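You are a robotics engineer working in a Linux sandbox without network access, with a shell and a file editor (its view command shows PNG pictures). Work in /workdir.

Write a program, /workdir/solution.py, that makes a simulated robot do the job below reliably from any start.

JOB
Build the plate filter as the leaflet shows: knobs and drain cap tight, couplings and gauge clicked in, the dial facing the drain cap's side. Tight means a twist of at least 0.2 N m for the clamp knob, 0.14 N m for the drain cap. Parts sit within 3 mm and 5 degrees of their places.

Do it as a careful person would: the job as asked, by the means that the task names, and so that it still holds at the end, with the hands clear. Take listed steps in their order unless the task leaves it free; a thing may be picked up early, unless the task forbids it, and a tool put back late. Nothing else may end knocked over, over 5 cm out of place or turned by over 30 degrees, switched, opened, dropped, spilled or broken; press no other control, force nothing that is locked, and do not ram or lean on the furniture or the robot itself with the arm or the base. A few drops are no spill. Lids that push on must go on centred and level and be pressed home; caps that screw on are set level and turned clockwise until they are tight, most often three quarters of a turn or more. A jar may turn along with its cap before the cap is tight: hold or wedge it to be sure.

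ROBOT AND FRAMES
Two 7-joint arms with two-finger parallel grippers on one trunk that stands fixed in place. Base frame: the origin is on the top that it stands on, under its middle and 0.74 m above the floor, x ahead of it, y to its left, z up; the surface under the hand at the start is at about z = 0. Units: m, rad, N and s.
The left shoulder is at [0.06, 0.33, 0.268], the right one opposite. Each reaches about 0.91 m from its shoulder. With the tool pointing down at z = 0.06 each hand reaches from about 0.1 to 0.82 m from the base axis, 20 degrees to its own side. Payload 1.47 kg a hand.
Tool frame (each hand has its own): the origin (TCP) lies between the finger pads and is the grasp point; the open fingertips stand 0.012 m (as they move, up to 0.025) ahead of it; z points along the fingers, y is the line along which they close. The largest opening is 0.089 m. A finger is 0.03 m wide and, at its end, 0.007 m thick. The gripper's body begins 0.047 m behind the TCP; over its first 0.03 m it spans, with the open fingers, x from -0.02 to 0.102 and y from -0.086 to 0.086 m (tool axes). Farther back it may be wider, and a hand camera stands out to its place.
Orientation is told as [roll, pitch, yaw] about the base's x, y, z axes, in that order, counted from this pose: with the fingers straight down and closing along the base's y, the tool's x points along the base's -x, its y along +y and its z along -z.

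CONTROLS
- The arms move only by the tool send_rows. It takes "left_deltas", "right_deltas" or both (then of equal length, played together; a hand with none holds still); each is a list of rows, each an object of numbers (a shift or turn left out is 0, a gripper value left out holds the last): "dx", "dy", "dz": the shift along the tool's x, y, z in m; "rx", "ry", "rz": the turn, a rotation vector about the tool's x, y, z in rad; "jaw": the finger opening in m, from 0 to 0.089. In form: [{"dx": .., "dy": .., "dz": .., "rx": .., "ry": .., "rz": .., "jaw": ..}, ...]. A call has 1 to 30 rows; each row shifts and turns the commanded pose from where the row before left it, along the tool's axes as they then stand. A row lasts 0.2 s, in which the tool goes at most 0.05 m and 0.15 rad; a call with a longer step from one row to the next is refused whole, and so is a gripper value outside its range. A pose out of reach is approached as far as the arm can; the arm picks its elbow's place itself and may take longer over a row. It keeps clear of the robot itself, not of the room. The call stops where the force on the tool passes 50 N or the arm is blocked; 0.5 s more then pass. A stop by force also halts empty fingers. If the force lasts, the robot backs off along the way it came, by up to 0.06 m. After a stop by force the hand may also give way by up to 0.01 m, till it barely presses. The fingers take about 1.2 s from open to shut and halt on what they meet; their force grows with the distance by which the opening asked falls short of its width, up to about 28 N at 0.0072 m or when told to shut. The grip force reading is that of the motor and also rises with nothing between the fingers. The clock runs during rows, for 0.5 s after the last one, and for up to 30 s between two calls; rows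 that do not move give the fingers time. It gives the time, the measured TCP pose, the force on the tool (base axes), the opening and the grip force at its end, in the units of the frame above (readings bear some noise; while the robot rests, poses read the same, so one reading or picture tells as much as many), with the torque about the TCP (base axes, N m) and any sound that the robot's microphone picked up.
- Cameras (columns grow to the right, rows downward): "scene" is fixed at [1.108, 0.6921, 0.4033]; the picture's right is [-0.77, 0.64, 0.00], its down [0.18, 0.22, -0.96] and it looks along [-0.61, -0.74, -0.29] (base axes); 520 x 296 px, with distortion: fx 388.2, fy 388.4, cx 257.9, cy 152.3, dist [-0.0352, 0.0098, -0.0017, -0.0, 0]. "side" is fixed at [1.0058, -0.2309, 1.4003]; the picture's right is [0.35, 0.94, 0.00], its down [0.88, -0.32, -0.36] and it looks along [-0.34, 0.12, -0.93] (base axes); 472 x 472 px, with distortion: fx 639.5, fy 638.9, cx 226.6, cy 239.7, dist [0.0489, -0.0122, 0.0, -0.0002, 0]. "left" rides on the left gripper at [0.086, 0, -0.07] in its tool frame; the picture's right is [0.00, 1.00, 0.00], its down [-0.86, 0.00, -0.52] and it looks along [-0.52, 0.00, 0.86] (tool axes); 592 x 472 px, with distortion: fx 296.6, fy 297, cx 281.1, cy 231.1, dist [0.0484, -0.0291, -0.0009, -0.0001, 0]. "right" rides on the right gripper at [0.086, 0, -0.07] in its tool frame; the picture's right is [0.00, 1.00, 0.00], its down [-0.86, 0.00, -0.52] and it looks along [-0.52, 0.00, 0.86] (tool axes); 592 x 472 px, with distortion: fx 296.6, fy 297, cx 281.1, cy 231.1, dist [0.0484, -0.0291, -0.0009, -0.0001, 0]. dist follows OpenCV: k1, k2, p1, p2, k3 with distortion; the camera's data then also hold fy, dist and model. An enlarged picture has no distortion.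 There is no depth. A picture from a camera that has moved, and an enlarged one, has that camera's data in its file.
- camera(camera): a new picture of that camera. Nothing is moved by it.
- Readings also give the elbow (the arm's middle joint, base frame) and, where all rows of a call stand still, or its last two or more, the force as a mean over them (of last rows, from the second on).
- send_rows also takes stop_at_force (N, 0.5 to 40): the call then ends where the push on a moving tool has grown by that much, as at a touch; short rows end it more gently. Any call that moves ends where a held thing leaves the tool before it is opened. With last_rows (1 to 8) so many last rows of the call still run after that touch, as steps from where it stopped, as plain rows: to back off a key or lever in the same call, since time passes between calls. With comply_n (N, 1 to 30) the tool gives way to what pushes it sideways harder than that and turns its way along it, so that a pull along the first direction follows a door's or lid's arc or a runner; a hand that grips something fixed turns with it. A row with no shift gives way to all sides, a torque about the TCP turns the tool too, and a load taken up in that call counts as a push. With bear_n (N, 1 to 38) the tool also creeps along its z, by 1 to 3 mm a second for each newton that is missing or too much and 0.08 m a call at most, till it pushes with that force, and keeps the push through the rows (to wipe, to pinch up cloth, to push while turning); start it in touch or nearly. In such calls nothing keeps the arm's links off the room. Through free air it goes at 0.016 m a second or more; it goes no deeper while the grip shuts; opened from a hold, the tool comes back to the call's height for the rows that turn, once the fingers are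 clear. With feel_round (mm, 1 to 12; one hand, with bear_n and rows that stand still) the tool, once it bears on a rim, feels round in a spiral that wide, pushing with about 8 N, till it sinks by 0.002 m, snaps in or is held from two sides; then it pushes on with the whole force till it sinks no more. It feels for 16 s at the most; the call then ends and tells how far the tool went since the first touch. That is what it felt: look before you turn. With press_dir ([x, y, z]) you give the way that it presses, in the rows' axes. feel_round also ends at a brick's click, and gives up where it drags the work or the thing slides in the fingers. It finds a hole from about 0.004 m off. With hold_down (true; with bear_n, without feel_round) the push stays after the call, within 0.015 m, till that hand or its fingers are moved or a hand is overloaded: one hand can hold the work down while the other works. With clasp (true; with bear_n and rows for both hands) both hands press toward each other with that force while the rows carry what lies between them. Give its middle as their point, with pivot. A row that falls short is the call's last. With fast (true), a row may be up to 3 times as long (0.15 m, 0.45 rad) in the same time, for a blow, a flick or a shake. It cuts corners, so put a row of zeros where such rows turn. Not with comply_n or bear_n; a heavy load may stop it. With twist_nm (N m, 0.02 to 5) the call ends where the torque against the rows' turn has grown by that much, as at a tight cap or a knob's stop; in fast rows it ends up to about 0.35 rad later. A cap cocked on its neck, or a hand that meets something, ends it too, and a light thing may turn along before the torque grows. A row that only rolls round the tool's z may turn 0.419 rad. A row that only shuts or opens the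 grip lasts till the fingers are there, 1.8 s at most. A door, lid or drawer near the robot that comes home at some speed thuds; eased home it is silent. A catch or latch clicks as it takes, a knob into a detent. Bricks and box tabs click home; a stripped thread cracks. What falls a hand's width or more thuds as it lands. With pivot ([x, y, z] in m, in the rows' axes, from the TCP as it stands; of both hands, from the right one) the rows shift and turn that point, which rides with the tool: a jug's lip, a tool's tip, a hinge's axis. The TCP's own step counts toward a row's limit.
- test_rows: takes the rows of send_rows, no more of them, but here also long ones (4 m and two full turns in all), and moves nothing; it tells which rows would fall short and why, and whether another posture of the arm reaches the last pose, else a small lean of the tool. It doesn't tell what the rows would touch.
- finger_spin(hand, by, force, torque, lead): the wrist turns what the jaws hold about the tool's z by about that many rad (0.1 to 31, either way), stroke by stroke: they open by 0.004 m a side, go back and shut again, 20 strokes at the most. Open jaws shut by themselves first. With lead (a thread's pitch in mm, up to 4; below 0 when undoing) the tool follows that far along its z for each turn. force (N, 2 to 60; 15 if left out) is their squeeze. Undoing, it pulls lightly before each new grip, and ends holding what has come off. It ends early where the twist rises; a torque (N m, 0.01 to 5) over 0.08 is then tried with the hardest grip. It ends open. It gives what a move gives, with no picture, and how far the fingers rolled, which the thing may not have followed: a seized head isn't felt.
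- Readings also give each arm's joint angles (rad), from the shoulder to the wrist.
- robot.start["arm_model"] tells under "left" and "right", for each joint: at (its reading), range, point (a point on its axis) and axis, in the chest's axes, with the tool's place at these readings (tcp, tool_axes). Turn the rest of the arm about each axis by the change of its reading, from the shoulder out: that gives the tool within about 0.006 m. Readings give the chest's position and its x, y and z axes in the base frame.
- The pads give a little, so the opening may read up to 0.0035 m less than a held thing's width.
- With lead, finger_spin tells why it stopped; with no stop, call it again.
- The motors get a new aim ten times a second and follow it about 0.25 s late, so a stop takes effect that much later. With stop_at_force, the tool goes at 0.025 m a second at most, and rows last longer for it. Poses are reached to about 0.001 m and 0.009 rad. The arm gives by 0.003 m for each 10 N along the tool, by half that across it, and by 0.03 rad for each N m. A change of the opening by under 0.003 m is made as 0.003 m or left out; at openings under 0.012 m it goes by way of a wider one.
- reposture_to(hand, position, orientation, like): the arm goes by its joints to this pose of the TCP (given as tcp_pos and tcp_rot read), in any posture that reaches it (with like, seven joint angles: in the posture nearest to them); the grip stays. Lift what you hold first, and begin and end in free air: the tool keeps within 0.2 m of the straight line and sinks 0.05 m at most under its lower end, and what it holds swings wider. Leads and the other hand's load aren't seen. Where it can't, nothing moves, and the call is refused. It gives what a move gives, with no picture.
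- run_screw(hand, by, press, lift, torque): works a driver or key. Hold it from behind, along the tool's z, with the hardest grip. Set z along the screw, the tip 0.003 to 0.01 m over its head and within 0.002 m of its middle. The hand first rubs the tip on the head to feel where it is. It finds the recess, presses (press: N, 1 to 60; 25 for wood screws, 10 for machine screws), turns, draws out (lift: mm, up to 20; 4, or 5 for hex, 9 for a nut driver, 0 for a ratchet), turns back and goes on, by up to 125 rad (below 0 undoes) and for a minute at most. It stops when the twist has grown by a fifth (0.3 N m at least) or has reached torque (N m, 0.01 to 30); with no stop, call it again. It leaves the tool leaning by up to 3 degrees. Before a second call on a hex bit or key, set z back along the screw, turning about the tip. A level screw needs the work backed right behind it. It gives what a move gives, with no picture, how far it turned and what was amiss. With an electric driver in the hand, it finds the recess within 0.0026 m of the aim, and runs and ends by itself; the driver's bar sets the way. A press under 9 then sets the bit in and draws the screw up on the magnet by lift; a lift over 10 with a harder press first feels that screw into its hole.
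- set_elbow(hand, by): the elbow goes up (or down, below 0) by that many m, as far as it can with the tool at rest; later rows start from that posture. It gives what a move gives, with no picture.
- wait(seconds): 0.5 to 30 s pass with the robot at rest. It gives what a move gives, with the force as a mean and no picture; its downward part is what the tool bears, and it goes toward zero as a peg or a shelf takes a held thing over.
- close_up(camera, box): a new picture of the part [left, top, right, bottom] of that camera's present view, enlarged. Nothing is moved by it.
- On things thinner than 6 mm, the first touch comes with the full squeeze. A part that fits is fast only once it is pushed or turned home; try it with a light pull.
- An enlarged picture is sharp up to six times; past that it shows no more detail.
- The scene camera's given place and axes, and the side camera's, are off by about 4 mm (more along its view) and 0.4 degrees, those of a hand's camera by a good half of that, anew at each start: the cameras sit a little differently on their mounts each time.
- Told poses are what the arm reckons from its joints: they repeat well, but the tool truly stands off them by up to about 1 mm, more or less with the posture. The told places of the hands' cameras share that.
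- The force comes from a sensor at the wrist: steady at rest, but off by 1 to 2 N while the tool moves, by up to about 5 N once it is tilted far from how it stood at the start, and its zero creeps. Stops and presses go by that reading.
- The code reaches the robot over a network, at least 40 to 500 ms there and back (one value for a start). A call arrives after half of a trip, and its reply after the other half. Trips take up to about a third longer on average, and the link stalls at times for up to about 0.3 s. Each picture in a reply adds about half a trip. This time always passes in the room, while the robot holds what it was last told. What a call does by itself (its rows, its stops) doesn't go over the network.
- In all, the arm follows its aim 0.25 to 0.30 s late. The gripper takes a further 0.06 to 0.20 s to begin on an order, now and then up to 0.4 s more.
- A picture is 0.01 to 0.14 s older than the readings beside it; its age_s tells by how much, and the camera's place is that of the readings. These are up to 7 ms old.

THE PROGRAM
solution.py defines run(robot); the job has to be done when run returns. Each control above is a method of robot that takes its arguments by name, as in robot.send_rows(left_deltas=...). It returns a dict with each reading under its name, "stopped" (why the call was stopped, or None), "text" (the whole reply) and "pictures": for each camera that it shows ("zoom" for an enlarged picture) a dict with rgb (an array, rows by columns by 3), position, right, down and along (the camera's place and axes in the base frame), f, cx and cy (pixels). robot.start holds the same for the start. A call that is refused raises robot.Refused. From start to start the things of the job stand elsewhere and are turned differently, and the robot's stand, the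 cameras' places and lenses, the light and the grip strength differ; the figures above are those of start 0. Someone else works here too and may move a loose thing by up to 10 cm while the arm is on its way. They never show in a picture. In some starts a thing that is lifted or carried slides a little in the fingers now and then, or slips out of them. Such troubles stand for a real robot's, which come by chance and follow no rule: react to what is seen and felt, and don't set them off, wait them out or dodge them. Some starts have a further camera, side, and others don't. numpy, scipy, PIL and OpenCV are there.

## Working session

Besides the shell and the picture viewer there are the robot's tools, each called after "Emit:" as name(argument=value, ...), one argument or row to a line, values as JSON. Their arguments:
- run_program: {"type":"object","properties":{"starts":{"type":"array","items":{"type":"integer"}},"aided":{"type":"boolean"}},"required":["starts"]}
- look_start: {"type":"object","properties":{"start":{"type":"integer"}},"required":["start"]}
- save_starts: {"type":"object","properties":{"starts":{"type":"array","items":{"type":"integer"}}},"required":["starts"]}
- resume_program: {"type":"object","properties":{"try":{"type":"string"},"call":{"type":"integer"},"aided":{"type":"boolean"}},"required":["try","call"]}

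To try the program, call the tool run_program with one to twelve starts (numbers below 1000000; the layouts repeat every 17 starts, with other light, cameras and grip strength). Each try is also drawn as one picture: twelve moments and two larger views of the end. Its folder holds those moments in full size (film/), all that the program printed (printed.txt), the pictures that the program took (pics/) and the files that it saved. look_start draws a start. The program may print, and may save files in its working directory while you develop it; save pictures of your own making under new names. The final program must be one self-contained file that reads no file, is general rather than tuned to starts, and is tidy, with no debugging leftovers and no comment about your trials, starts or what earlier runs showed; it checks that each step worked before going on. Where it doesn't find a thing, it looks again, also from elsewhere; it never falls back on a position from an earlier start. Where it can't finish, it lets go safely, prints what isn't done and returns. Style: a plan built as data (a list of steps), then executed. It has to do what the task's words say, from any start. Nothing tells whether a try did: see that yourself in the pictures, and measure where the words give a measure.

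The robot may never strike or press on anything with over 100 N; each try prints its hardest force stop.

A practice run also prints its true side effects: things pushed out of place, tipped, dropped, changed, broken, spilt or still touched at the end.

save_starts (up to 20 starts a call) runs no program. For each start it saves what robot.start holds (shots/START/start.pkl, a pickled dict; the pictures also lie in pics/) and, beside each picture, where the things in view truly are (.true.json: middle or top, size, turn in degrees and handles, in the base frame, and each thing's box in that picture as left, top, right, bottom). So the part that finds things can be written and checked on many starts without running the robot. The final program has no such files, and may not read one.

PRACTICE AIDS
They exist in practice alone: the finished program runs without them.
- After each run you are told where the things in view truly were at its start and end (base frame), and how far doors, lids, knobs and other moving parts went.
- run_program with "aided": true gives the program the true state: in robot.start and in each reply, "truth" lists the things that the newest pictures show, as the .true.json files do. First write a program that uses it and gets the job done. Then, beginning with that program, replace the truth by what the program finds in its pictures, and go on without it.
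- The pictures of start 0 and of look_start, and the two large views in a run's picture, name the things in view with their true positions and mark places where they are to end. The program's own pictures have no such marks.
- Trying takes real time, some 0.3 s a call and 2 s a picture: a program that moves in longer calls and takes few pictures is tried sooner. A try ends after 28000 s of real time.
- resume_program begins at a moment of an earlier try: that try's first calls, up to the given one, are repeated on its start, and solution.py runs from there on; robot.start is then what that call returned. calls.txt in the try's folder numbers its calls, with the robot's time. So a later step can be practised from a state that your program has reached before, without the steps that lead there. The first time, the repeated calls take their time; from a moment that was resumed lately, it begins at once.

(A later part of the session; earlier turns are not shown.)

View /workdir/v/a.png

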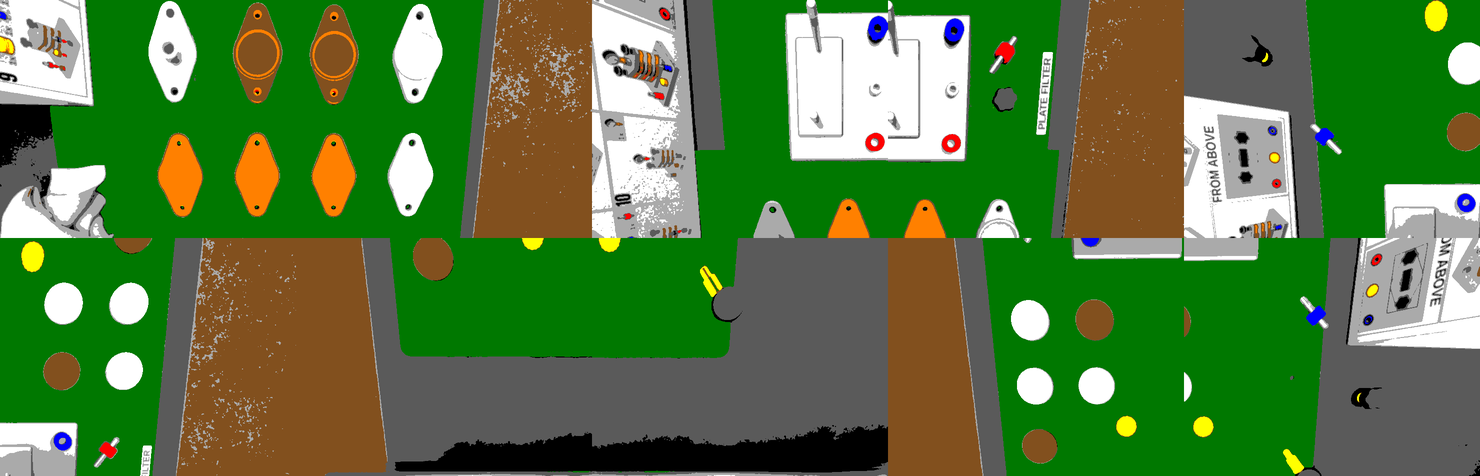

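```bash
cd /workdir && ls -la . src runs v | head -150
```

```text
.:
total 92
drwxr-xr-x  9 agent agent 4096 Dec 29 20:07 .
drwxr-xr-x 22 root  root  4096 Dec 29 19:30 ..
drwxr-xr-x  2 agent agent 4096 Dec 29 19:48 __pycache__
-rw-r--r--  1 agent agent 2095 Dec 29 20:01 col.py
-rw-r--r--  1 agent agent 2042 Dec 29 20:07 dev.py
-rw-r--r--  1 agent agent 7168 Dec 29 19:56 dims.py
-rw-r--r--  1 agent agent 5795 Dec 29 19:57 dims2.py
-rw-r--r--  1 agent agent 1211 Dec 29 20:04 fx.py
-rw-r--r--  1 agent agent  554 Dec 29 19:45 mont.py
drwxr-xr-x  2 agent agent 4096 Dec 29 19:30 pics
drwxr-xr-x  8 agent agent 4096 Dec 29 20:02 runs
drwxr-xr-x 39 agent agent 4096 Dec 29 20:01 shots
-rw-r--r--  1 agent agent 1569 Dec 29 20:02 solution.py
drwxr-xr-x  2 agent agent 4096 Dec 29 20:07 src
drwxr-xr-x  3 agent agent 4096 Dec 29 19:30 start0
-rw-r--r--  1 agent agent  785 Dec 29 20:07 t1.py
-rw-r--r--  1 agent agent 1717 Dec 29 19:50 tri.py
-rw-r--r--  1 agent agent  854 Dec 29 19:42 tt.py
drwxr-xr-x  2 agent agent 4096 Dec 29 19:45 v
-rw-r--r--  1 agent agent 2472 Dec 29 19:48 xl.py

runs:
total 32
drwxr-xr-x 8 agent agent 4096 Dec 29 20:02 .
drwxr-xr-x 9 agent agent 4096 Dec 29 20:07 ..
drwxr-xr-x 4 agent agent 4096 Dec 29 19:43 002_start8
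drwxr-xr-x 4 agent agent 4096 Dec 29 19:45 003_start0
drwxr-xr-x 4 agent agent 4096 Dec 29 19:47 004_start1
drwxr-xr-x 4 agent agent 4096 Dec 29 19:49 005_start0
drwxr-xr-x 4 agent agent 4096 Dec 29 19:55 006_start0
drwxr-xr-x 4 agent agent 4096 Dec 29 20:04 008_start21

src:
total 44
drwxr-xr-x 2 agent agent  4096 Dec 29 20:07 .
drwxr-xr-x 9 agent agent  4096 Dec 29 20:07 ..
-rw-r--r-- 1 agent agent  1390 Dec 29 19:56 a_geometry.py
-rw-r--r-- 1 agent agent 11341 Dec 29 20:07 b_shapes.py
-rw-r--r-- 1 agent agent  7902 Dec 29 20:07 c_fit.py
-rw-r--r-- 1 agent agent 11773 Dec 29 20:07 d_search.py

v:
total 11952
drwxr-xr-x 2 agent agent    4096 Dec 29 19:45 .
drwxr-xr-x 9 agent agent    4096 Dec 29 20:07 ..
-rw-r--r-- 1 agent agent  288771 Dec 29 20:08 a.png
-rw-r--r-- 1 agent agent 2230304 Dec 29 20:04 b.png
-rw-r--r-- 1 agent agent 4281733 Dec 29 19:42 scene.png
-rw-r--r-- 1 agent agent 2872013 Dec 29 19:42 side0.png
-rw-r--r-- 1 agent agent 2547286 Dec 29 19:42 side1.png
```

```bash
cd /workdir && cat src/a_geometry.py src/b_shapes.py
```

```text
import itertools
from dataclasses import dataclass, field

import cv2
import numpy as np
from scipy.spatial.transform import Rotation

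MM = 0.001
X, Y, Z = np.eye(3)


# ---------------------------------------------------------------- geometry

def unit(v):
    return v / np.maximum(np.linalg.norm(v, axis=-1, keepdims=True), 1e-12)


def turn(rotvec):
    return Rotation.from_rotvec(rotvec).as_matrix()


def rotvec_of(R):
    return Rotation.from_matrix(R).as_rotvec()


def frame(R=np.eye(3), p=(0, 0, 0)):
    T = np.eye(4)
    T[:3, :3], T[:3, 3] = R, p
    return T


def shifted(T, by):
    return frame(T[:3, :3], T[:3, 3] + by)


def inverse(T):
    return frame(T[:3, :3].T, -T[:3, :3].T @ T[:3, 3])


def apply(T, points):
    return np.asarray(points) @ T[:3, :3].T + T[:3, 3]


def heading(angle):
    return np.array([np.cos(angle), np.sin(angle), 0.0])


def angle_between(a, b):
    return float(np.arccos(np.clip(unit(a) @ unit(b), -1, 1)))


def swing(a, b):
    """The shortest rotation that takes direction a to direction b."""
    return turn(unit(np.cross(a, b)) * angle_between(a, b))


def axes_from(z, y):
    """Right-handed axes with this z, and a y as near as can be to the one given."""
    x = unit(np.cross(y, z))
    return np.column_stack([x, np.cross(unit(z), x), unit(z)])


def flat_distance(a, b):
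    return float(np.hypot(a[0] - b[0], a[1] - b[1]))


# ---------------------------------------------------------------- shapes of the kit

def circle(radius, centre=(0, 0), lobes=0, depth=0.0):
    a = np.linspace(0, 2 * np.pi, int(np.clip(radius * 3.3, 20, 72)), endpoint=False)
    r = radius + depth * np.cos(lobes * a)
    return np.column_stack([r * np.cos(a), r * np.sin(a)]) + centre


def lozenge(waist, end, span, count=96):
    """Outline round a middle circle and two end circles that lie on the y axis."""
    points = np.vstack([circle(waist), circle(end, (0, span)), circle(end, (0, -span))])
    hull = points[cv2.convexHull(points.astype(np.float32), returnPoints=False)[:, 0]]
    hull = np.vstack([hull, hull[:1]])
    run = np.concatenate([[0], np.cumsum(np.linalg.norm(np.diff(hull, axis=0), axis=1))])
    at = np.linspace(0, run[-1], count, endpoint=False)
    return np.column_stack([np.interp(at, run, hull[:, k]) for k in (0, 1)])


def rectangle(x0, x1, y0, y1, per_side=14):
    corners = np.array([(x0, y0), (x1, y0), (x1, y1), (x0, y1), (x0, y0)], float)
    return np.vstack([np.linspace(a, b, per_side, endpoint=False) for a, b in itertools.pairwise(corners)])


class Shape:
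    """A thing as solids and visible edges. It is described in mm, z up as built, and kept in m."""

    def __init__(self, middle):
        self.middle = Z * middle * MM
        self.cones, self.prisms, self.bores = [], [], []
        self.points, self.tangents, self.skin = np.empty((0, 3)), np.empty((0, 3)), np.empty((0, 3))

    def edge(self, outline, height, place=np.eye(4)):
        points = apply(place, np.column_stack([outline, np.full(len(outline), height)]) * MM)
        self.points = np.vstack([self.points, points])
        self.tangents = np.vstack([self.tangents, unit(np.roll(points, -1, 0) - np.roll(points, 1, 0))])
        return self

    def cone(self, r0, h0, r1, h1, place=np.eye(4), outlined=True):
        self.cones.append((place, r0 * MM, h0 * MM, r1 * MM, h1 * MM, outlined))
        for t in np.linspace(0, 1, 2 + int((h1 - h0) / 5)):
            ring = circle(r0 + t * (r1 - r0))[::2]
            ring = np.column_stack([ring, np.full(len(ring), h0 + t * (h1 - h0))])
            self.skin = np.vstack([self.skin, apply(place, ring * MM)])
        return self

    def bore(self, radius, height, centre=(0, 0)):
        """A hole's edge at the bottom of its chamfer."""
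        self.bores.append((np.array(centre) * MM, radius * MM, height * MM))
        return self.edge(circle(radius, centre), height)

    def prism(self, outline, h0, h1):
        side = np.roll(outline, -1, 0) - outline
        normals = unit(np.column_stack([side[:, 1], -side[:, 0]]))
        normals *= np.sign(np.sum(normals * (outline - outline.mean(0)), axis=1))[:, None]
        normals = normals[::3]
        self.prisms.append((normals, np.max(outline @ normals.T, axis=0) * MM, h0 * MM, h1 * MM))
        for h in (h0, h1):
            self.skin = np.vstack([self.skin, np.column_stack([outline, np.full(len(outline), h)]) * MM])
        return self

    def distance(self, points):
        """Signed distance from the solids, short rather than long near their corners."""
        d = np.full(points.shape[:-1], np.inf)
        for place, r0, h0, r1, h1, _ in self.cones:
            q = (points - place[:3, 3]) @ place[:3, :3]
            h = q[..., 2]
            side = np.hypot(q[..., 0], q[..., 1]) - (r0 + (r1 - r0) * np.clip((h - h0) / (h1 - h0), 0, 1))
            d = np.minimum(d, np.maximum(side, np.maximum(h0 - h, h - h1)))
        for normals, offsets, h0, h1 in self.prisms:
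            h = points[..., 2]
            side = np.max(points[..., :2] @ normals.T - offsets, axis=-1)
            d = np.minimum(d, np.maximum(side, np.maximum(h0 - h, h - h1)))
        return d

    def hides(self, points, eye, skip=0.5 * MM):
        steps = np.concatenate([skip * 1.7 ** np.arange(5), np.arange(7, 75, 4) * MM])
        rays = points[:, None] + unit(eye - points)[:, None] * steps[None, :, None]
        inside = self.distance(rays) < -0.12 * MM
        for centre, radius, height in self.bores:
            rise = rays[..., 2] - height
            inside &= (rise < 0) | (np.linalg.norm(rays[..., :2] - centre, axis=-1) > radius + rise)
        return np.any(inside, axis=1)

    def edges_from(self, eye):
        """All edge points with their tangents: the fixed edges, and the outlines of the round parts."""
        points, tangents = [self.points], [self.tangents]
        for place, r0, h0, r1, h1, outlined in self.cones:
            e = (eye - place[:3, 3]) @ place[:3, :3]
            slope = (r1 - r0) / (h1 - h0)
            cosine = (r0 + slope * (e[2] - h0)) / max(np.hypot(e[0], e[1]), 1e-9)
            if not outlined or abs(cosine) > 0.9:
                continue
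            count = int(np.clip((h1 - h0) / (1.6 * MM), 2, 20))
            t = (np.arange(count)[:, None] + 0.5) / count
            for sign in (-1, 1):
                out = heading(np.arctan2(e[1], e[0]) + sign * np.arccos(cosine))
                a, b = apply(place, [out * r0 + Z * h0, out * r1 + Z * h1])
                points.append(a + t * (b - a))
                tangents.append(np.tile(unit(b - a), (count, 1)))
        return np.vstack(points), np.vstack(tangents)


def at(x, y):
    return frame(p=(x * MM, y * MM, 0))


ROD_SPAN, ROD_TOP, PEDESTAL_TOP = 42, 125, 29
PORT_X, PORT_SPAN, PORT_TOP, NIPPLE_TOP, BASE_TOP = 66, 62, 36.5, 32.5, 21
LAYER, PLATE_FLOOR, HEAD_THICKNESS, HEAD_TOP, PLUG = 14, 8, 14, 30, 14.2
MAT = (-127, 198, -416, 420)
MAT_THICKNESS = 8
SIDEWAYS = frame(turn(Y * np.pi / 2), Z * 54 * MM)


def base_shape():
    """The base, from the mat's top midway between the rods; x points to the drain's side."""
    s = Shape(20)
    for outline, foot, top in ((rectangle(-37.6, 85.4, -83.5, 83.5), 0, BASE_TOP),
                               (rectangle(-27.8, 27.8, -55.8, 55.8), BASE_TOP, PEDESTAL_TOP)):
        s.prism(outline, foot, top - 0.8).edge(outline, top - 0.7)
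    for side in (-1, 1):
        port, rod = at(PORT_X, side * PORT_SPAN), at(0, side * ROD_SPAN)
        s.cone(10.9, BASE_TOP, 10.9, PORT_TOP, port).edge(circle(10.9), PORT_TOP, port).edge(circle(10.9), BASE_TOP, port)
        s.bore(5.4, PORT_TOP - 1.5, (PORT_X, side * PORT_SPAN))
        s.cone(3.8, PEDESTAL_TOP, 3.8, ROD_TOP - 1.2, rod).edge(circle(3), ROD_TOP, rod)
    nipple = at(PORT_X, 0)
    s.cone(8, BASE_TOP, 8, NIPPLE_TOP - 1, nipple)
    return s.edge(circle(6.75), NIPPLE_TOP, nipple).edge(circle(4), NIPPLE_TOP, nipple)


def mat_shape():
    """The mat with its cups, pad pedestals and plate rails, in the base's frame."""
    s = Shape(0).prism(rectangle(*MAT, per_side=150), -MAT_THICKNESS, 0)
    for x, y in ((-90, 150), (-90, 220), (-50, 310)):
        s.cone(10, 0, 10, 16, at(x, y))
    for x, y in ((65, 150), (65, 230), (145, 150), (145, 230), (145, 310)):
        s.cone(16, 0, 16, 8, at(x, y))
    for x, y, side in itertools.product((-65, 35, 135), (-335, -190), (-24, 24)):
        s.prism(rectangle(x - 26, x + 26, y + side - 2.5, y + side + 2.5, per_side=9), 0, 7)
    return s


def room_shape():
    """What the hands keep out of: the bench top, the higher bench at the left, the clutter at the back right."""
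    s = Shape(0).prism(rectangle(-700, 245, -900, 700, per_side=3), -60, -MAT_THICKNESS)
    s.prism(rectangle(-700, 500, 505, 1200, per_side=60), -60, 175)
    s.prism(rectangle(-700, 500, 560, 1200, per_side=60), 175, 250)
    return s.prism(rectangle(-400, -145, -600, -290, per_side=24), -10, 70)


def leaflet_shape():
    """The leaflet's board, upright on the middle of its lower edge, facing x."""
    s = Shape(150)
    for h in range(0, 297, 27):
        s.prism(rectangle(-12, 0, -210, 210, per_side=24), h, h + 27)
    s.prisms = [s.prisms[0][:2] + (0, 297 * MM)]
    return s


def flange(thickness, middle):
    outline = lozenge(27.9, 11.9, ROD_SPAN)
    s = Shape(middle).prism(outline, 0, thickness).edge(outline, thickness - 0.3).edge(outline, 0.3)
    for side in (-1, 1):
        s.edge(circle(4.7, (0, side * ROD_SPAN)), thickness)
    return s


def plate_shape():
    s = flange(PLATE_FLOOR, 5).cone(27.5, PLATE_FLOOR, 27.5, 10.5, outlined=False)
    return s.edge(circle(27.8), 10.8).edge(circle(25.2), 11)


def head_shape():
    s = flange(HEAD_THICKNESS, 10).cone(11, HEAD_THICKNESS, 11, HEAD_TOP)
    return s.edge(circle(11), HEAD_TOP).edge(circle(6.8), HEAD_TOP).bore(5.4, HEAD_TOP - 1.5)


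def pad_shape():
    return Shape(3).cone(22.9, 0.7, 22.9, 5.3).edge(circle(22.9), 5.3).edge(circle(22.9), 0.7)


def knob_shape():
    s = Shape(20).cone(8.4, 0, 8.4, 19.5).cone(12.5, 19.5, 12.5, 29.5, outlined=False)
    s.edge(circle(8.4), 0).edge(circle(8.4), 3.5).edge(circle(12.4, lobes=6, depth=1.18), 30)
    for height in (19.5, 28.5):
        star = circle(13.9, lobes=6, depth=1.18)
        s.edge(star, height)
        s.skin = np.vstack([s.skin, s.points[-len(star):]])
    return s


def cap_shape():
    return Shape(8.5).cone(13.3, 0, 13.3, 16).edge(circle(12.4), 16.8).edge(circle(13.3), 0).edge(circle(13.3), 16)


def plug(s):
    return s.cone(2.8, 0, 4.9, 2.7).cone(4.9, 2.7, 4.9, PLUG).edge(circle(2.8), 0)


def coupling_shape():
    s = plug(Shape(21.2)).cone(10, PLUG + 0.6, 10, 27.6).edge(circle(9.5), PLUG).edge(circle(9.5), 28.2)
    for height in (28.2, 35.1, 42.1):
        s.cone(5.1, height, 4.1, height + 7).edge(circle(5.1), height)
    return s.edge(circle(4.1), 49.1)


def gauge_shape():
    """The gauge, its dial facing x."""
    s = plug(Shape(45)).cone(7.8, PLUG, 7.8, 35).edge(circle(7.8), PLUG).cone(20, -7.6, 20, 7.6, SIDEWAYS)
    for side in (-1, 1):
        s.edge(circle(20), side * 7.6, SIDEWAYS).edge(circle(18.6), side * 9.1, SIDEWAYS)
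    return s


BASE, MAT_SHAPE, ROOM, LEAFLET = base_shape(), mat_shape(), room_shape(), leaflet_shape()
LEAFLET_LEAN = frame(turn(-Y * np.radians(30)))


@dataclass(eq=False)
class Kind:
    name: str
    family: str
    shape: Shape
    count: int
    colours: tuple
    painted: tuple        # radius, foot and top (mm) of a stretch of the axis that has these colours
    blob: tuple           # least and greatest area (mm^2) of a patch of these colours that may be this kind


PLATE, PAD, COUPLING = plate_shape(), pad_shape(), coupling_shape()
KINDS = {k.name: k for k in (
    Kind("feed plate", "plate", PLATE, 3, ("orange",), (22, 8, 9), (900, 9000)),
    Kind("drain plate", "plate", PLATE, 2, ("white",), (22, 8, 9), (900, 9000)),
    Kind("coarse pad", "pad", PAD, 2, ("brown",), (20, 5, 6), (500, 5000)),
    Kind("fine pad", "pad", PAD, 3, ("white",), (20, 5, 6), (500, 5000)),
    Kind("head", "head", head_shape(), 1, ("white", "steel", "grey"), (24, 13, 14), (900, 9000)),
    Kind("knob", "knob", knob_shape(), 2, ("grey", "black"), (11, 20, 30), (60, 1700)),
    Kind("drain cap", "cap", cap_shape(), 1, ("yellow",), (11, 5, 16), (200, 1600)),
    Kind("red coupling", "coupling", COUPLING, 1, ("red",), (8.5, 16, 26), (70, 900)),
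    Kind("blue coupling", "coupling", COUPLING, 1, ("blue",), (8.5, 16, 26), (70, 900)),
    Kind("gauge", "gauge", gauge_shape(), 1, ("yellow",), (5, 15, 30), (80, 900)),
)}


@dataclass(eq=False)
class Part:
    kind: Kind
    pose: np.ndarray
    score: float = 0.0

    @property
    def middle(self):
        return apply(self.pose, self.kind.shape.middle)
```

```bash
cd /workdir && cat src/c_fit.py src/d_search.py
```

```text
# ---------------------------------------------------------------- fitting shapes to pictures

def fingertip(opening):
    """How far the fingertips stand ahead of the TCP at this opening."""
    return float(np.sqrt(0.0547 ** 2 - (opening / 2 - 0.0095) ** 2)) - 0.0294


def finger_boxes(opening):
    """The fingers and their links as (middle, half size) in the tool frame."""
    tip, w = fingertip(opening), opening / 2
    spans = [((-0.015, w, tip - 0.04), (0.015, w + 0.007, tip)),
             ((-0.009, w, tip - 0.04), (0.009, w + 0.013, tip - 0.007)),
             ((-0.014, w, -0.05), (0.014, w + 0.02, tip - 0.035)),
             ((-0.007, w, -0.08), (0.007, w + 0.046, tip - 0.05))]
    return [((np.add(lo, hi) / 2) * (1, side, 1), np.subtract(hi, lo) / 2) for lo, hi in spans for side in (-1, 1)]


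class View:
    """An undistorted picture of a hand camera, with the hand's pose and opening when it was taken."""

    def __init__(self, picture, mount_error, tool, opening, gains=1.0):
        self.rgb = np.asarray(picture["rgb"])
        self.f, self.centre = picture["f"], np.array([picture["cx"], picture["cy"]])
        axes = np.column_stack([picture["right"], picture["down"], picture["along"]])
        self.told = frame(Rotation.from_matrix(axes).as_matrix(), picture["position"])
        self.camera = self.told @ mount_error
        self.tool, self.opening = tool, opening
        self.tones = cv2.GaussianBlur(np.sqrt(self.rgb.astype(np.float32) + 4), (0, 0), 0.9)
        self.in_the_way, self.gains, self.labels, self.maps = [], gains, None, None

    @property
    def eye(self):
        return self.camera[:3, 3]

    def project(self, points):
        q = apply(inverse(self.camera), points)
        depth = np.maximum(q[..., 2], 1e-3)
        return self.f * q[..., :2] / depth[..., None] + self.centre, depth

    def on_level(self, pixels, height):
        """Where the rays of these pixels meet a level plane."""
        q = (np.asarray(pixels, float) - self.centre) / self.f
        rays = np.concatenate([q, np.ones_like(q[..., :1])], axis=-1) @ self.camera[:3, :3].T
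        return self.eye + rays * ((height - self.eye[2]) / np.minimum(rays[..., 2:], -1e-3))

    def shows(self, points):
        """Which points lie in the picture, hidden neither by a finger nor by a known thing."""
        pixels, _ = self.project(points)
        seen = np.all((pixels > 3) & (pixels < np.array(self.rgb.shape[1::-1]) - 4), axis=1)
        to_tool = inverse(self.tool)
        eye = apply(to_tool, self.eye)
        rays = apply(to_tool, points) - eye + 1e-9
        for middle, half in finger_boxes(self.opening + 2 * MM):
            half = half + (MM, 0, MM)
            a, b = (middle - half - eye) / rays, (middle + half - eye) / rays
            near, far = np.minimum(a, b).max(axis=1), np.maximum(a, b).min(axis=1)
            seen &= ~((near < far) & (near < 1))
        for shape, pose in self.in_the_way:
            q, e = apply(inverse(pose), points), apply(inverse(pose), self.eye)
            way = unit(e - q)
            nearest = np.maximum(np.sum((shape.middle - q) * way, axis=1), 0)
            steps = np.maximum(nearest[:, None] + np.arange(-56, 57, 4) * MM, 2 * MM)
            seen &= np.all(shape.distance(q[:, None] + way[:, None] * steps[..., None]) > 0.5 * MM, axis=1)
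        return seen

    def sample(self, image, pixels):
        pixels = pixels.astype(np.float32)
        return cv2.remap(image, pixels[..., 0], pixels[..., 1], cv2.INTER_LINEAR, borderMode=cv2.BORDER_REPLICATE)


class EdgeMatch:
    """A shape's visible edge points in one view, each with the picture's edges found across it."""

    PEAKS = 5

    def __init__(self, shape, pose, view, reach):
        self.view = view
        eye = apply(inverse(pose), view.eye)
        points, tangents = shape.edges_from(eye)
        keep = view.shows(apply(pose, points))
        keep[keep] = ~shape.hides(points[keep], eye)
        self.points = points[keep]
        self.count = len(self.points)
        if not self.count:
            return
        pixels, depth = view.project(apply(pose, self.points))
        along = unit(view.project(apply(pose, self.points + 1e-4 * tangents[keep]))[0] - pixels)
        self.normals = along[:, ::-1] * (1, -1)
        self.pixel_size = depth / view.f
        half = int(np.clip(reach / np.median(self.pixel_size), 5, 70))
        across = pixels[:, None] + np.arange(-half, half + 1)[None, :, None] * self.normals[:, None]
        profile = sum(view.sample(view.tones, across + k * along[:, None]) for k in (-2, -1, 0, 1, 2)) / 5
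        slope = np.linalg.norm(profile[:, 2:] - profile[:, :-2], axis=2) / 2
        a, b, c = slope[:, :-2], slope[:, 1:-1], slope[:, 2:]
        peaks = np.where((b >= a) & (b > c), b, 0)
        best = np.argsort(-peaks, axis=1)[:, :self.PEAKS]
        a, b, c, peaks = (np.take_along_axis(m, best, 1) for m in (a, b, c, peaks))
        offsets = best + 2 - half + np.clip((a - c) / np.minimum(2 * (a - 2 * b + c), -1e-6), -0.5, 0.5)
        self.found = np.sum(pixels * self.normals, axis=1)[:, None] + offsets
        self.strength = peaks ** 2 / (peaks ** 2 + 0.25 ** 2) * (0.6 + 0.4 * peaks / (peaks.max(1, keepdims=True) + 1e-6))

    def pull(self, pose, scale):
        """Per point: how far off the picture's edge is (m), how sure that is, and the way it is measured."""
        world = apply(pose, self.points)
        pixels, _ = self.view.project(world)
        gaps = (self.found - np.sum(pixels * self.normals, axis=1)[:, None]) * self.pixel_size[:, None]
        scale = np.maximum(scale, 0.8 * self.pixel_size)[:, None]
        votes = self.strength * np.exp(-0.5 * (gaps / scale) ** 2)
        total = votes.sum(axis=1)
        slant = -np.sum(self.normals * (pixels - self.view.centre), axis=1) / self.view.f
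        way = np.column_stack([self.normals, slant]) @ self.view.camera[:3, :3].T
        return np.sum(votes * gaps, axis=1) / (total + 1e-9), total / (total + 0.2), votes.max(axis=1), world, way


COARSE = (3 * MM, 1.6 * MM, 0.8 * MM, 0.4 * MM, 0.25 * MM)
FINE = COARSE[1:]


def fit(shape, pose, views, slack, scales=COARSE, calibrate=False):
    """Move a shape's pose till its edges lie on those of the pictures. Gives the pose and a score, 0 to 1.

    slack holds how far the first guess may be off: three shifts and three turns along the base's axes.
    With calibrate, the views' common camera mounting is corrected as well.
    """
    slack = np.concatenate([slack, [4 * MM] * 3, [0.008] * 3] if calibrate else [slack])
    gone, score = np.zeros(len(slack)), 0.0
    for scale in scales:
        matches = [m for m in (EdgeMatch(shape, pose, v, 3 * scale) for v in views) if m.count]
        if sum(m.count for m in matches) < 15:
            return pose, 0.0
        for _ in range(5):
            middle = apply(pose, shape.middle)
            normal, push, support = np.diag(slack ** -2.0), -gone / slack ** 2, []
            for m in matches:
                gap, weight, vote, world, way = m.pull(pose, scale)
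                J = [way, np.cross(world - middle, way)]
                if calibrate:
                    axes = m.view.camera[:3, :3]
                    J += [-way @ axes, -np.cross(world - m.view.eye, way) @ axes]
                J = np.hstack(J)
                weight = weight / (2.5 * scale) ** 2
                normal = normal + J.T @ (J * weight[:, None])
                push = push + J.T @ (gap * weight)
                support.append(vote)
            step = np.linalg.solve(normal, push)
            gone += step
            R = turn(step[3:6])
            pose = frame(R, middle + step[:3] - R @ middle) @ pose
            if calibrate:
                for view in views:
                    view.camera = view.camera @ frame(turn(step[9:]), step[6:9])
            score = float(np.concatenate(support).mean())
    return pose, score


# ---------------------------------------------------------------- searching pictures

MAT_COLOUR = np.array([113.0, 145.0, 125.0])
PALETTE = (     # name, log(red / green), log(blue / green), green; with the mat brought to its own colour
    ("green", -0.25, -0.15, 145), ("green", -0.38, -0.2, 100), ("green", -0.32, -0.18, 55), ("green", -0.2, -0.12, 185),
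    ("orange", 0.46, -0.68, 138), ("orange", 0.62, -1.0, 90), ("brown", 0.25, -0.35, 131),
    ("yellow", 0.12, -0.8, 190), ("yellow", 0.17, -1.2, 110), ("yellow", 0.1, -0.9, 70),
    ("red", 0.75, -0.05, 80), ("red", 1.2, 0.0, 40), ("blue", -0.4, 0.45, 110), ("blue", -0.7, 0.8, 55),
    ("white", 0, -0.04, 225), ("steel", 0, 0, 135), ("grey", 0, 0.02, 82), ("black", -0.03, 0, 40),
)
COLOUR_NAMES = np.array([entry[0] for entry in PALETTE])


def colour_features(rgb):
    log = np.log(np.asarray(rgb, np.float32) + 2)
    return np.stack([log[..., 0] - log[..., 1], log[..., 2] - log[..., 1], 0.3 * log[..., 1]], axis=-1)


def colour_mask(view, names):
    if view.labels is None:
        features = colour_features(cv2.GaussianBlur(view.rgb.astype(np.float32), (0, 0), 1.0) * view.gains)
        centres = np.array([(r, b, 0.3 * np.log(g + 2)) for _, r, b, g in PALETTE], np.float32)
        view.labels = np.argmax(features @ centres.T - 0.5 * np.sum(centres ** 2, axis=1), axis=-1)
    return np.isin(COLOUR_NAMES, names)[view.labels].astype(np.uint8)


def mat_gains(views, base):
    """Channel gains that bring the mat, as one camera sees it, to its own colour."""
    grid = np.array(list(itertools.product(range(MAT[0] + 9, MAT[1], 12), range(MAT[2] + 9, MAT[3], 12), [0])))
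    points = apply(base, grid * MM)
    colours = np.vstack([v.sample(v.rgb, v.project(points)[0][None])[0][v.shows(points)] for v in views]).astype(float)
    green = colours[:, 1] > 0.54 * (colours[:, 0] + colours[:, 2])
    return (MAT_COLOUR / np.median(colours[green] if green.sum() > 50 else colours, axis=0)).astype(np.float32)


def patches(view, names, areas, height):
    """Where the patches of these colours lie, if their area (mm^2) suits."""
    mask = cv2.morphologyEx(colour_mask(view, names), cv2.MORPH_CLOSE, np.ones((3, 3)))
    _, _, stats, centres = cv2.connectedComponentsWithStats(mask)
    places = view.on_level(centres[1:], height)
    rays = places - view.eye
    depth = rays @ view.camera[:3, 2]
    area = stats[1:, cv2.CC_STAT_AREA] * (depth / view.f / MM) ** 2 * depth / np.abs(rays[:, 2])
    return places[(area > areas[0]) & (area < areas[1]) & view.shows(places)]


def edge_maps(view):
    """For eight directions: how clearly an edge runs across that direction near each pixel."""
    if view.maps is None:
        gx, gy = (cv2.Sobel(view.tones, cv2.CV_32F, *d, scale=1 / 8) for d in ((1, 0), (0, 1)))
        energy = [np.sum((gx * np.cos(a) + gy * np.sin(a)) ** 2, axis=2, dtype=np.float32) for a in np.arange(8) * np.pi / 8]
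        spread = max(0.8, 0.8 * MM * view.f / (view.eye[2] - 0.02))
        maps = [np.maximum(energy[k] - 3 * energy[k - 4], 0) for k in range(8)]
        view.maps = np.array([cv2.GaussianBlur(m / (m + 0.25 ** 2), (0, 0), spread) for m in maps])
    return view.maps


def sweep(shape, pose, views, shifts):
    """Score a shape at many shifts of a pose. Gives the best score and its pose."""
    total, count = np.zeros(len(shifts)), 0
    middle = apply(pose, shape.middle)
    for view in views:
        eye = apply(inverse(pose), view.eye)
        points, tangents = (a[::2] for a in shape.edges_from(eye))
        keep = ~shape.hides(points, eye)
        pixels = view.project(apply(pose, points[keep]))[0]
        along = view.project(apply(pose, points[keep] + 1e-4 * tangents[keep]))[0] - pixels
        direction = np.round(np.arctan2(-along[:, 0], along[:, 1]) / (np.pi / 8)).astype(int) % 8
        moves = view.project(middle + shifts)[0] - view.project(middle)[0]
        maps = edge_maps(view)
        u, v = (np.clip(np.rint(pixels[:, k] + moves[:, k, None]).astype(np.int32), 0, maps.shape[2 - k] - 1) for k in (0, 1))
        total += maps[direction, v, u].sum(axis=1)
        count += len(pixels)
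    best = np.argmax(total)
    return total[best] / max(count, 1), shifted(pose, shifts[best])


def shift_grid(reach, heights, step=2 * MM):
    run = np.arange(-reach, reach + step / 2, step)
    return np.array(list(itertools.product(run, run, heights)))


def rests(kind):
    """The ways that a kind of part can lie on a level top, as rotations."""
    def spun(R, period, count):
        return [turn(Z * a) @ R for a in np.arange(count) * period / count]
    upright, lying, over = np.eye(3), turn(Y * np.pi / 2), turn(Y * np.pi)
    leaning = turn(Y * np.radians(76)) @ turn(Z * np.pi / 6)
    return {"plate": spun(upright, np.pi, 24), "head": spun(upright, np.pi, 24), "pad": [upright],
            "knob": spun(upright, np.pi / 3, 4) + spun(leaning, 2 * np.pi, 18) + spun(over, np.pi / 3, 4),
            "cap": [upright] + spun(lying, np.pi, 9),
            "coupling": spun(lying, 2 * np.pi, 24),
            "gauge": spun(lying, 2 * np.pi, 30)}[kind.family]


def resting(kind, R, place, level):
    """The pose of a part that is turned by R and rests on a level, its coloured stretch over place."""
    _, foot, top = kind.painted
    pose = frame(R, place - R @ Z * (foot + top) / 2 * MM)
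    return shifted(pose, Z * (level - apply(pose, kind.shape.skin)[:, 2].min()))


def colour_share(kind, pose, views, colours=None, stretch=None):
    """How much of a stretch of the part's axis has the colours in the pictures."""
    radius, foot, top = stretch or kind.painted
    ring = circle(radius)[::2]
    points = apply(pose, np.array([(x, y, h) for x, y in ring for h in (foot, top)]) * MM)
    shares = []
    for view in views:
        if view.shows(points).mean() > 0.6:
            area = np.zeros(view.rgb.shape[:2], np.uint8)
            cv2.fillConvexPoly(area, cv2.convexHull(np.rint(view.project(points)[0]).astype(np.int32)), 1)
            shares.append(colour_mask(view, colours or kind.colours)[area > 0].mean())
    return float(np.mean(shares)) if shares else 0.0


def right_way_up(kind, pose, views):
    """The gauge's and the cap's outlines are the same both ways up: tell them by the face that shows."""
    if kind.family == "gauge":
        light = colour_share(kind, pose @ SIDEWAYS, views, ("white", "steel"), (13, -1, 1)) > 0.5
        if light != (pose[2, 0] > 0):
            return pose @ frame(turn(Z * np.pi))
    return pose


LOOSE = np.array([5 * MM] * 3 + [0.15, 0.15, 0.2])


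def recognise(kind, place, views, level, reach):
    """The best fit of a kind of part about a place, as a Part."""
    views = [v for v in views if v.shows(place + 0.012 * np.array([X, Y, -X, -Y])).sum() >= 3]
    views = sorted(views, key=lambda v: np.linalg.norm(v.project(place)[0] - np.array(v.rgb.shape[1::-1]) / 2))[:3]
    if not views:
        return Part(kind, frame(p=place))
    shifts = shift_grid(reach, np.array([-8, -2, 3, 8]) * MM if len(views) > 1 else [0])
    guesses = sorted((sweep(kind.shape, resting(kind, R, place, level), views, shifts) for R in rests(kind)), key=lambda g: -g[0])
    parts = []
    for _, guess in guesses[:4]:
        pose, score = fit(kind.shape, guess, views, LOOSE, COARSE[1:4])
        share = colour_share(kind, pose, views)
        parts.append(Part(kind, right_way_up(kind, pose, views), score * min(1.0, share / 0.6)))
    return max(parts, key=lambda part: part.score)


def overlap(a, b):
    """Whether two parts would take up the same room."""
    return any(p.kind.shape.distance(apply(inverse(p.pose), q.middle)) < 5 * MM for p, q in ((a, b), (b, a)))


def find_parts(views, kinds, base, leaflet, known=(), least=0.42):
    """Search the pictures for loose parts of these kinds, best first, leaving out what is known."""
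    level, found = base[2, 3], []
    for kind in kinds:
        masks = {"head": [("white", "steel"), kind.colours], "knob": [("black",), kind.colours]}.get(kind.family, [kind.colours])
        places = [p for v in views for names in masks for p in patches(v, names, kind.blob, level + 0.012)]
        tried = []
        for place in places:
            x, y, _ = apply(inverse(base), place) / MM
            off_bench = not (MAT[0] - 150 < x < MAT[1] + 55 and MAT[2] - 70 < y < MAT[3] + 80)
            behind = leaflet is not None and np.all(np.abs(apply(inverse(leaflet), place)[:2] + (0.2, 0)) < (0.2, 0.215))
            on_port = kind.family == "coupling" and np.hypot(x - PORT_X, abs(y) - PORT_SPAN) < 16
            if off_bench or behind or on_port or any(flat_distance(place, p) < 0.008 for p in tried):
                continue
            if any(p.score > 0.6 and p.kind.shape.distance(apply(inverse(p.pose), place)) < 2 * MM
                   for p in (*known, *found) if kind.family != "head" or p.kind.family != "plate" or p in known):
                continue
            tried.append(place)
            on_base = BASE.distance(np.array([x, y, 10]) * MM) < 0
            part = recognise(kind, place, views, level + on_base * BASE_TOP * MM, 0.02 if kind.family == "head" else 0.012)
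            if part.score > least and BASE.distance(apply(inverse(base), part.middle)) > 2 * MM:
                found.append(part)
    chosen = []
    for part in sorted(found, key=lambda p: -p.score):
        if not any(overlap(part, other) for other in (*known, *chosen)):
            chosen.append(part)
    return chosen


def find_base(views):
    """The base's pose and its score, from a red and a blue patch that lie as far apart as its ports."""
    best = (None, 0.0)
    height = (MAT_THICKNESS + PORT_TOP - 5) * MM
    for view in views:
        for red, blue in itertools.product(*(patches(view, (name,), (80, 1100), height) for name in ("red", "blue"))):
            if abs(np.linalg.norm(blue - red) - 2 * PORT_SPAN * MM) < 0.012:
                R = axes_from(Z, blue - red)
                guess = frame(R, (red + blue) / 2 - R @ (PORT_X, 0, PORT_TOP - 5) * MM)
                trial = fit(BASE, guess, [view], np.array([5 * MM, 5 * MM, 2 * MM, 0.003, 0.003, 0.05]), COARSE[:3])
                best = max(best, trial, key=lambda t: t[1])
    return best


def find_leaflet(views, base):
    """The place of the leaflet's lower edge: light within the board's border, dark outside it. None if unseen."""
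    along, up = np.linspace(-200, 200, 17), np.array([15, 40, 70, 100])
    within = [(0, y, 7) for y in along] + [(0, side * 204, h) for side in (-1, 1) for h in up]
    within = apply(LEAFLET_LEAN, np.array(within) * MM)
    around = np.array([(7, y, 0) for y in along] + [(x, side * 217, 0) for side in (-1, 1) for x in (0, -8, -16, -24)]) * MM
    points, signs = np.vstack([within, around]), np.repeat([1.0, -1.0], len(within))
    shifts = np.array(list(itertools.product(np.arange(-330, -125, 4), np.arange(-200, 201, 8), [-MAT_THICKNESS]))) * MM
    light = [cv2.morphologyEx(colour_mask(v, ("white", "steel")), cv2.MORPH_CLOSE, np.ones((7, 7))) for v in views]
    best = (None, 0.45)
    for yaw in np.radians(np.arange(-24, 25, 1.5)):
        world = apply(base, (points @ turn(Z * yaw).T)[None] + shifts[:, None])
        votes, looks = np.zeros(world.shape[:2]), np.zeros(world.shape[:2])
        for view, mask in zip(views, light):
            u, v = np.rint(view.project(world)[0]).astype(int).transpose(2, 0, 1)
            seen = (u >= 0) & (u < mask.shape[1]) & (v >= 0) & (v < mask.shape[0])
            votes[seen] += mask[v[seen], u[seen]] - 0.5
            looks += seen
        score = np.mean(2 * signs * votes / np.maximum(looks, 1), axis=1)
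        if score.max() > best[1]:
            best = (base @ frame(turn(Z * yaw), shifts[np.argmax(score)]), score.max())
    return best[0]
```

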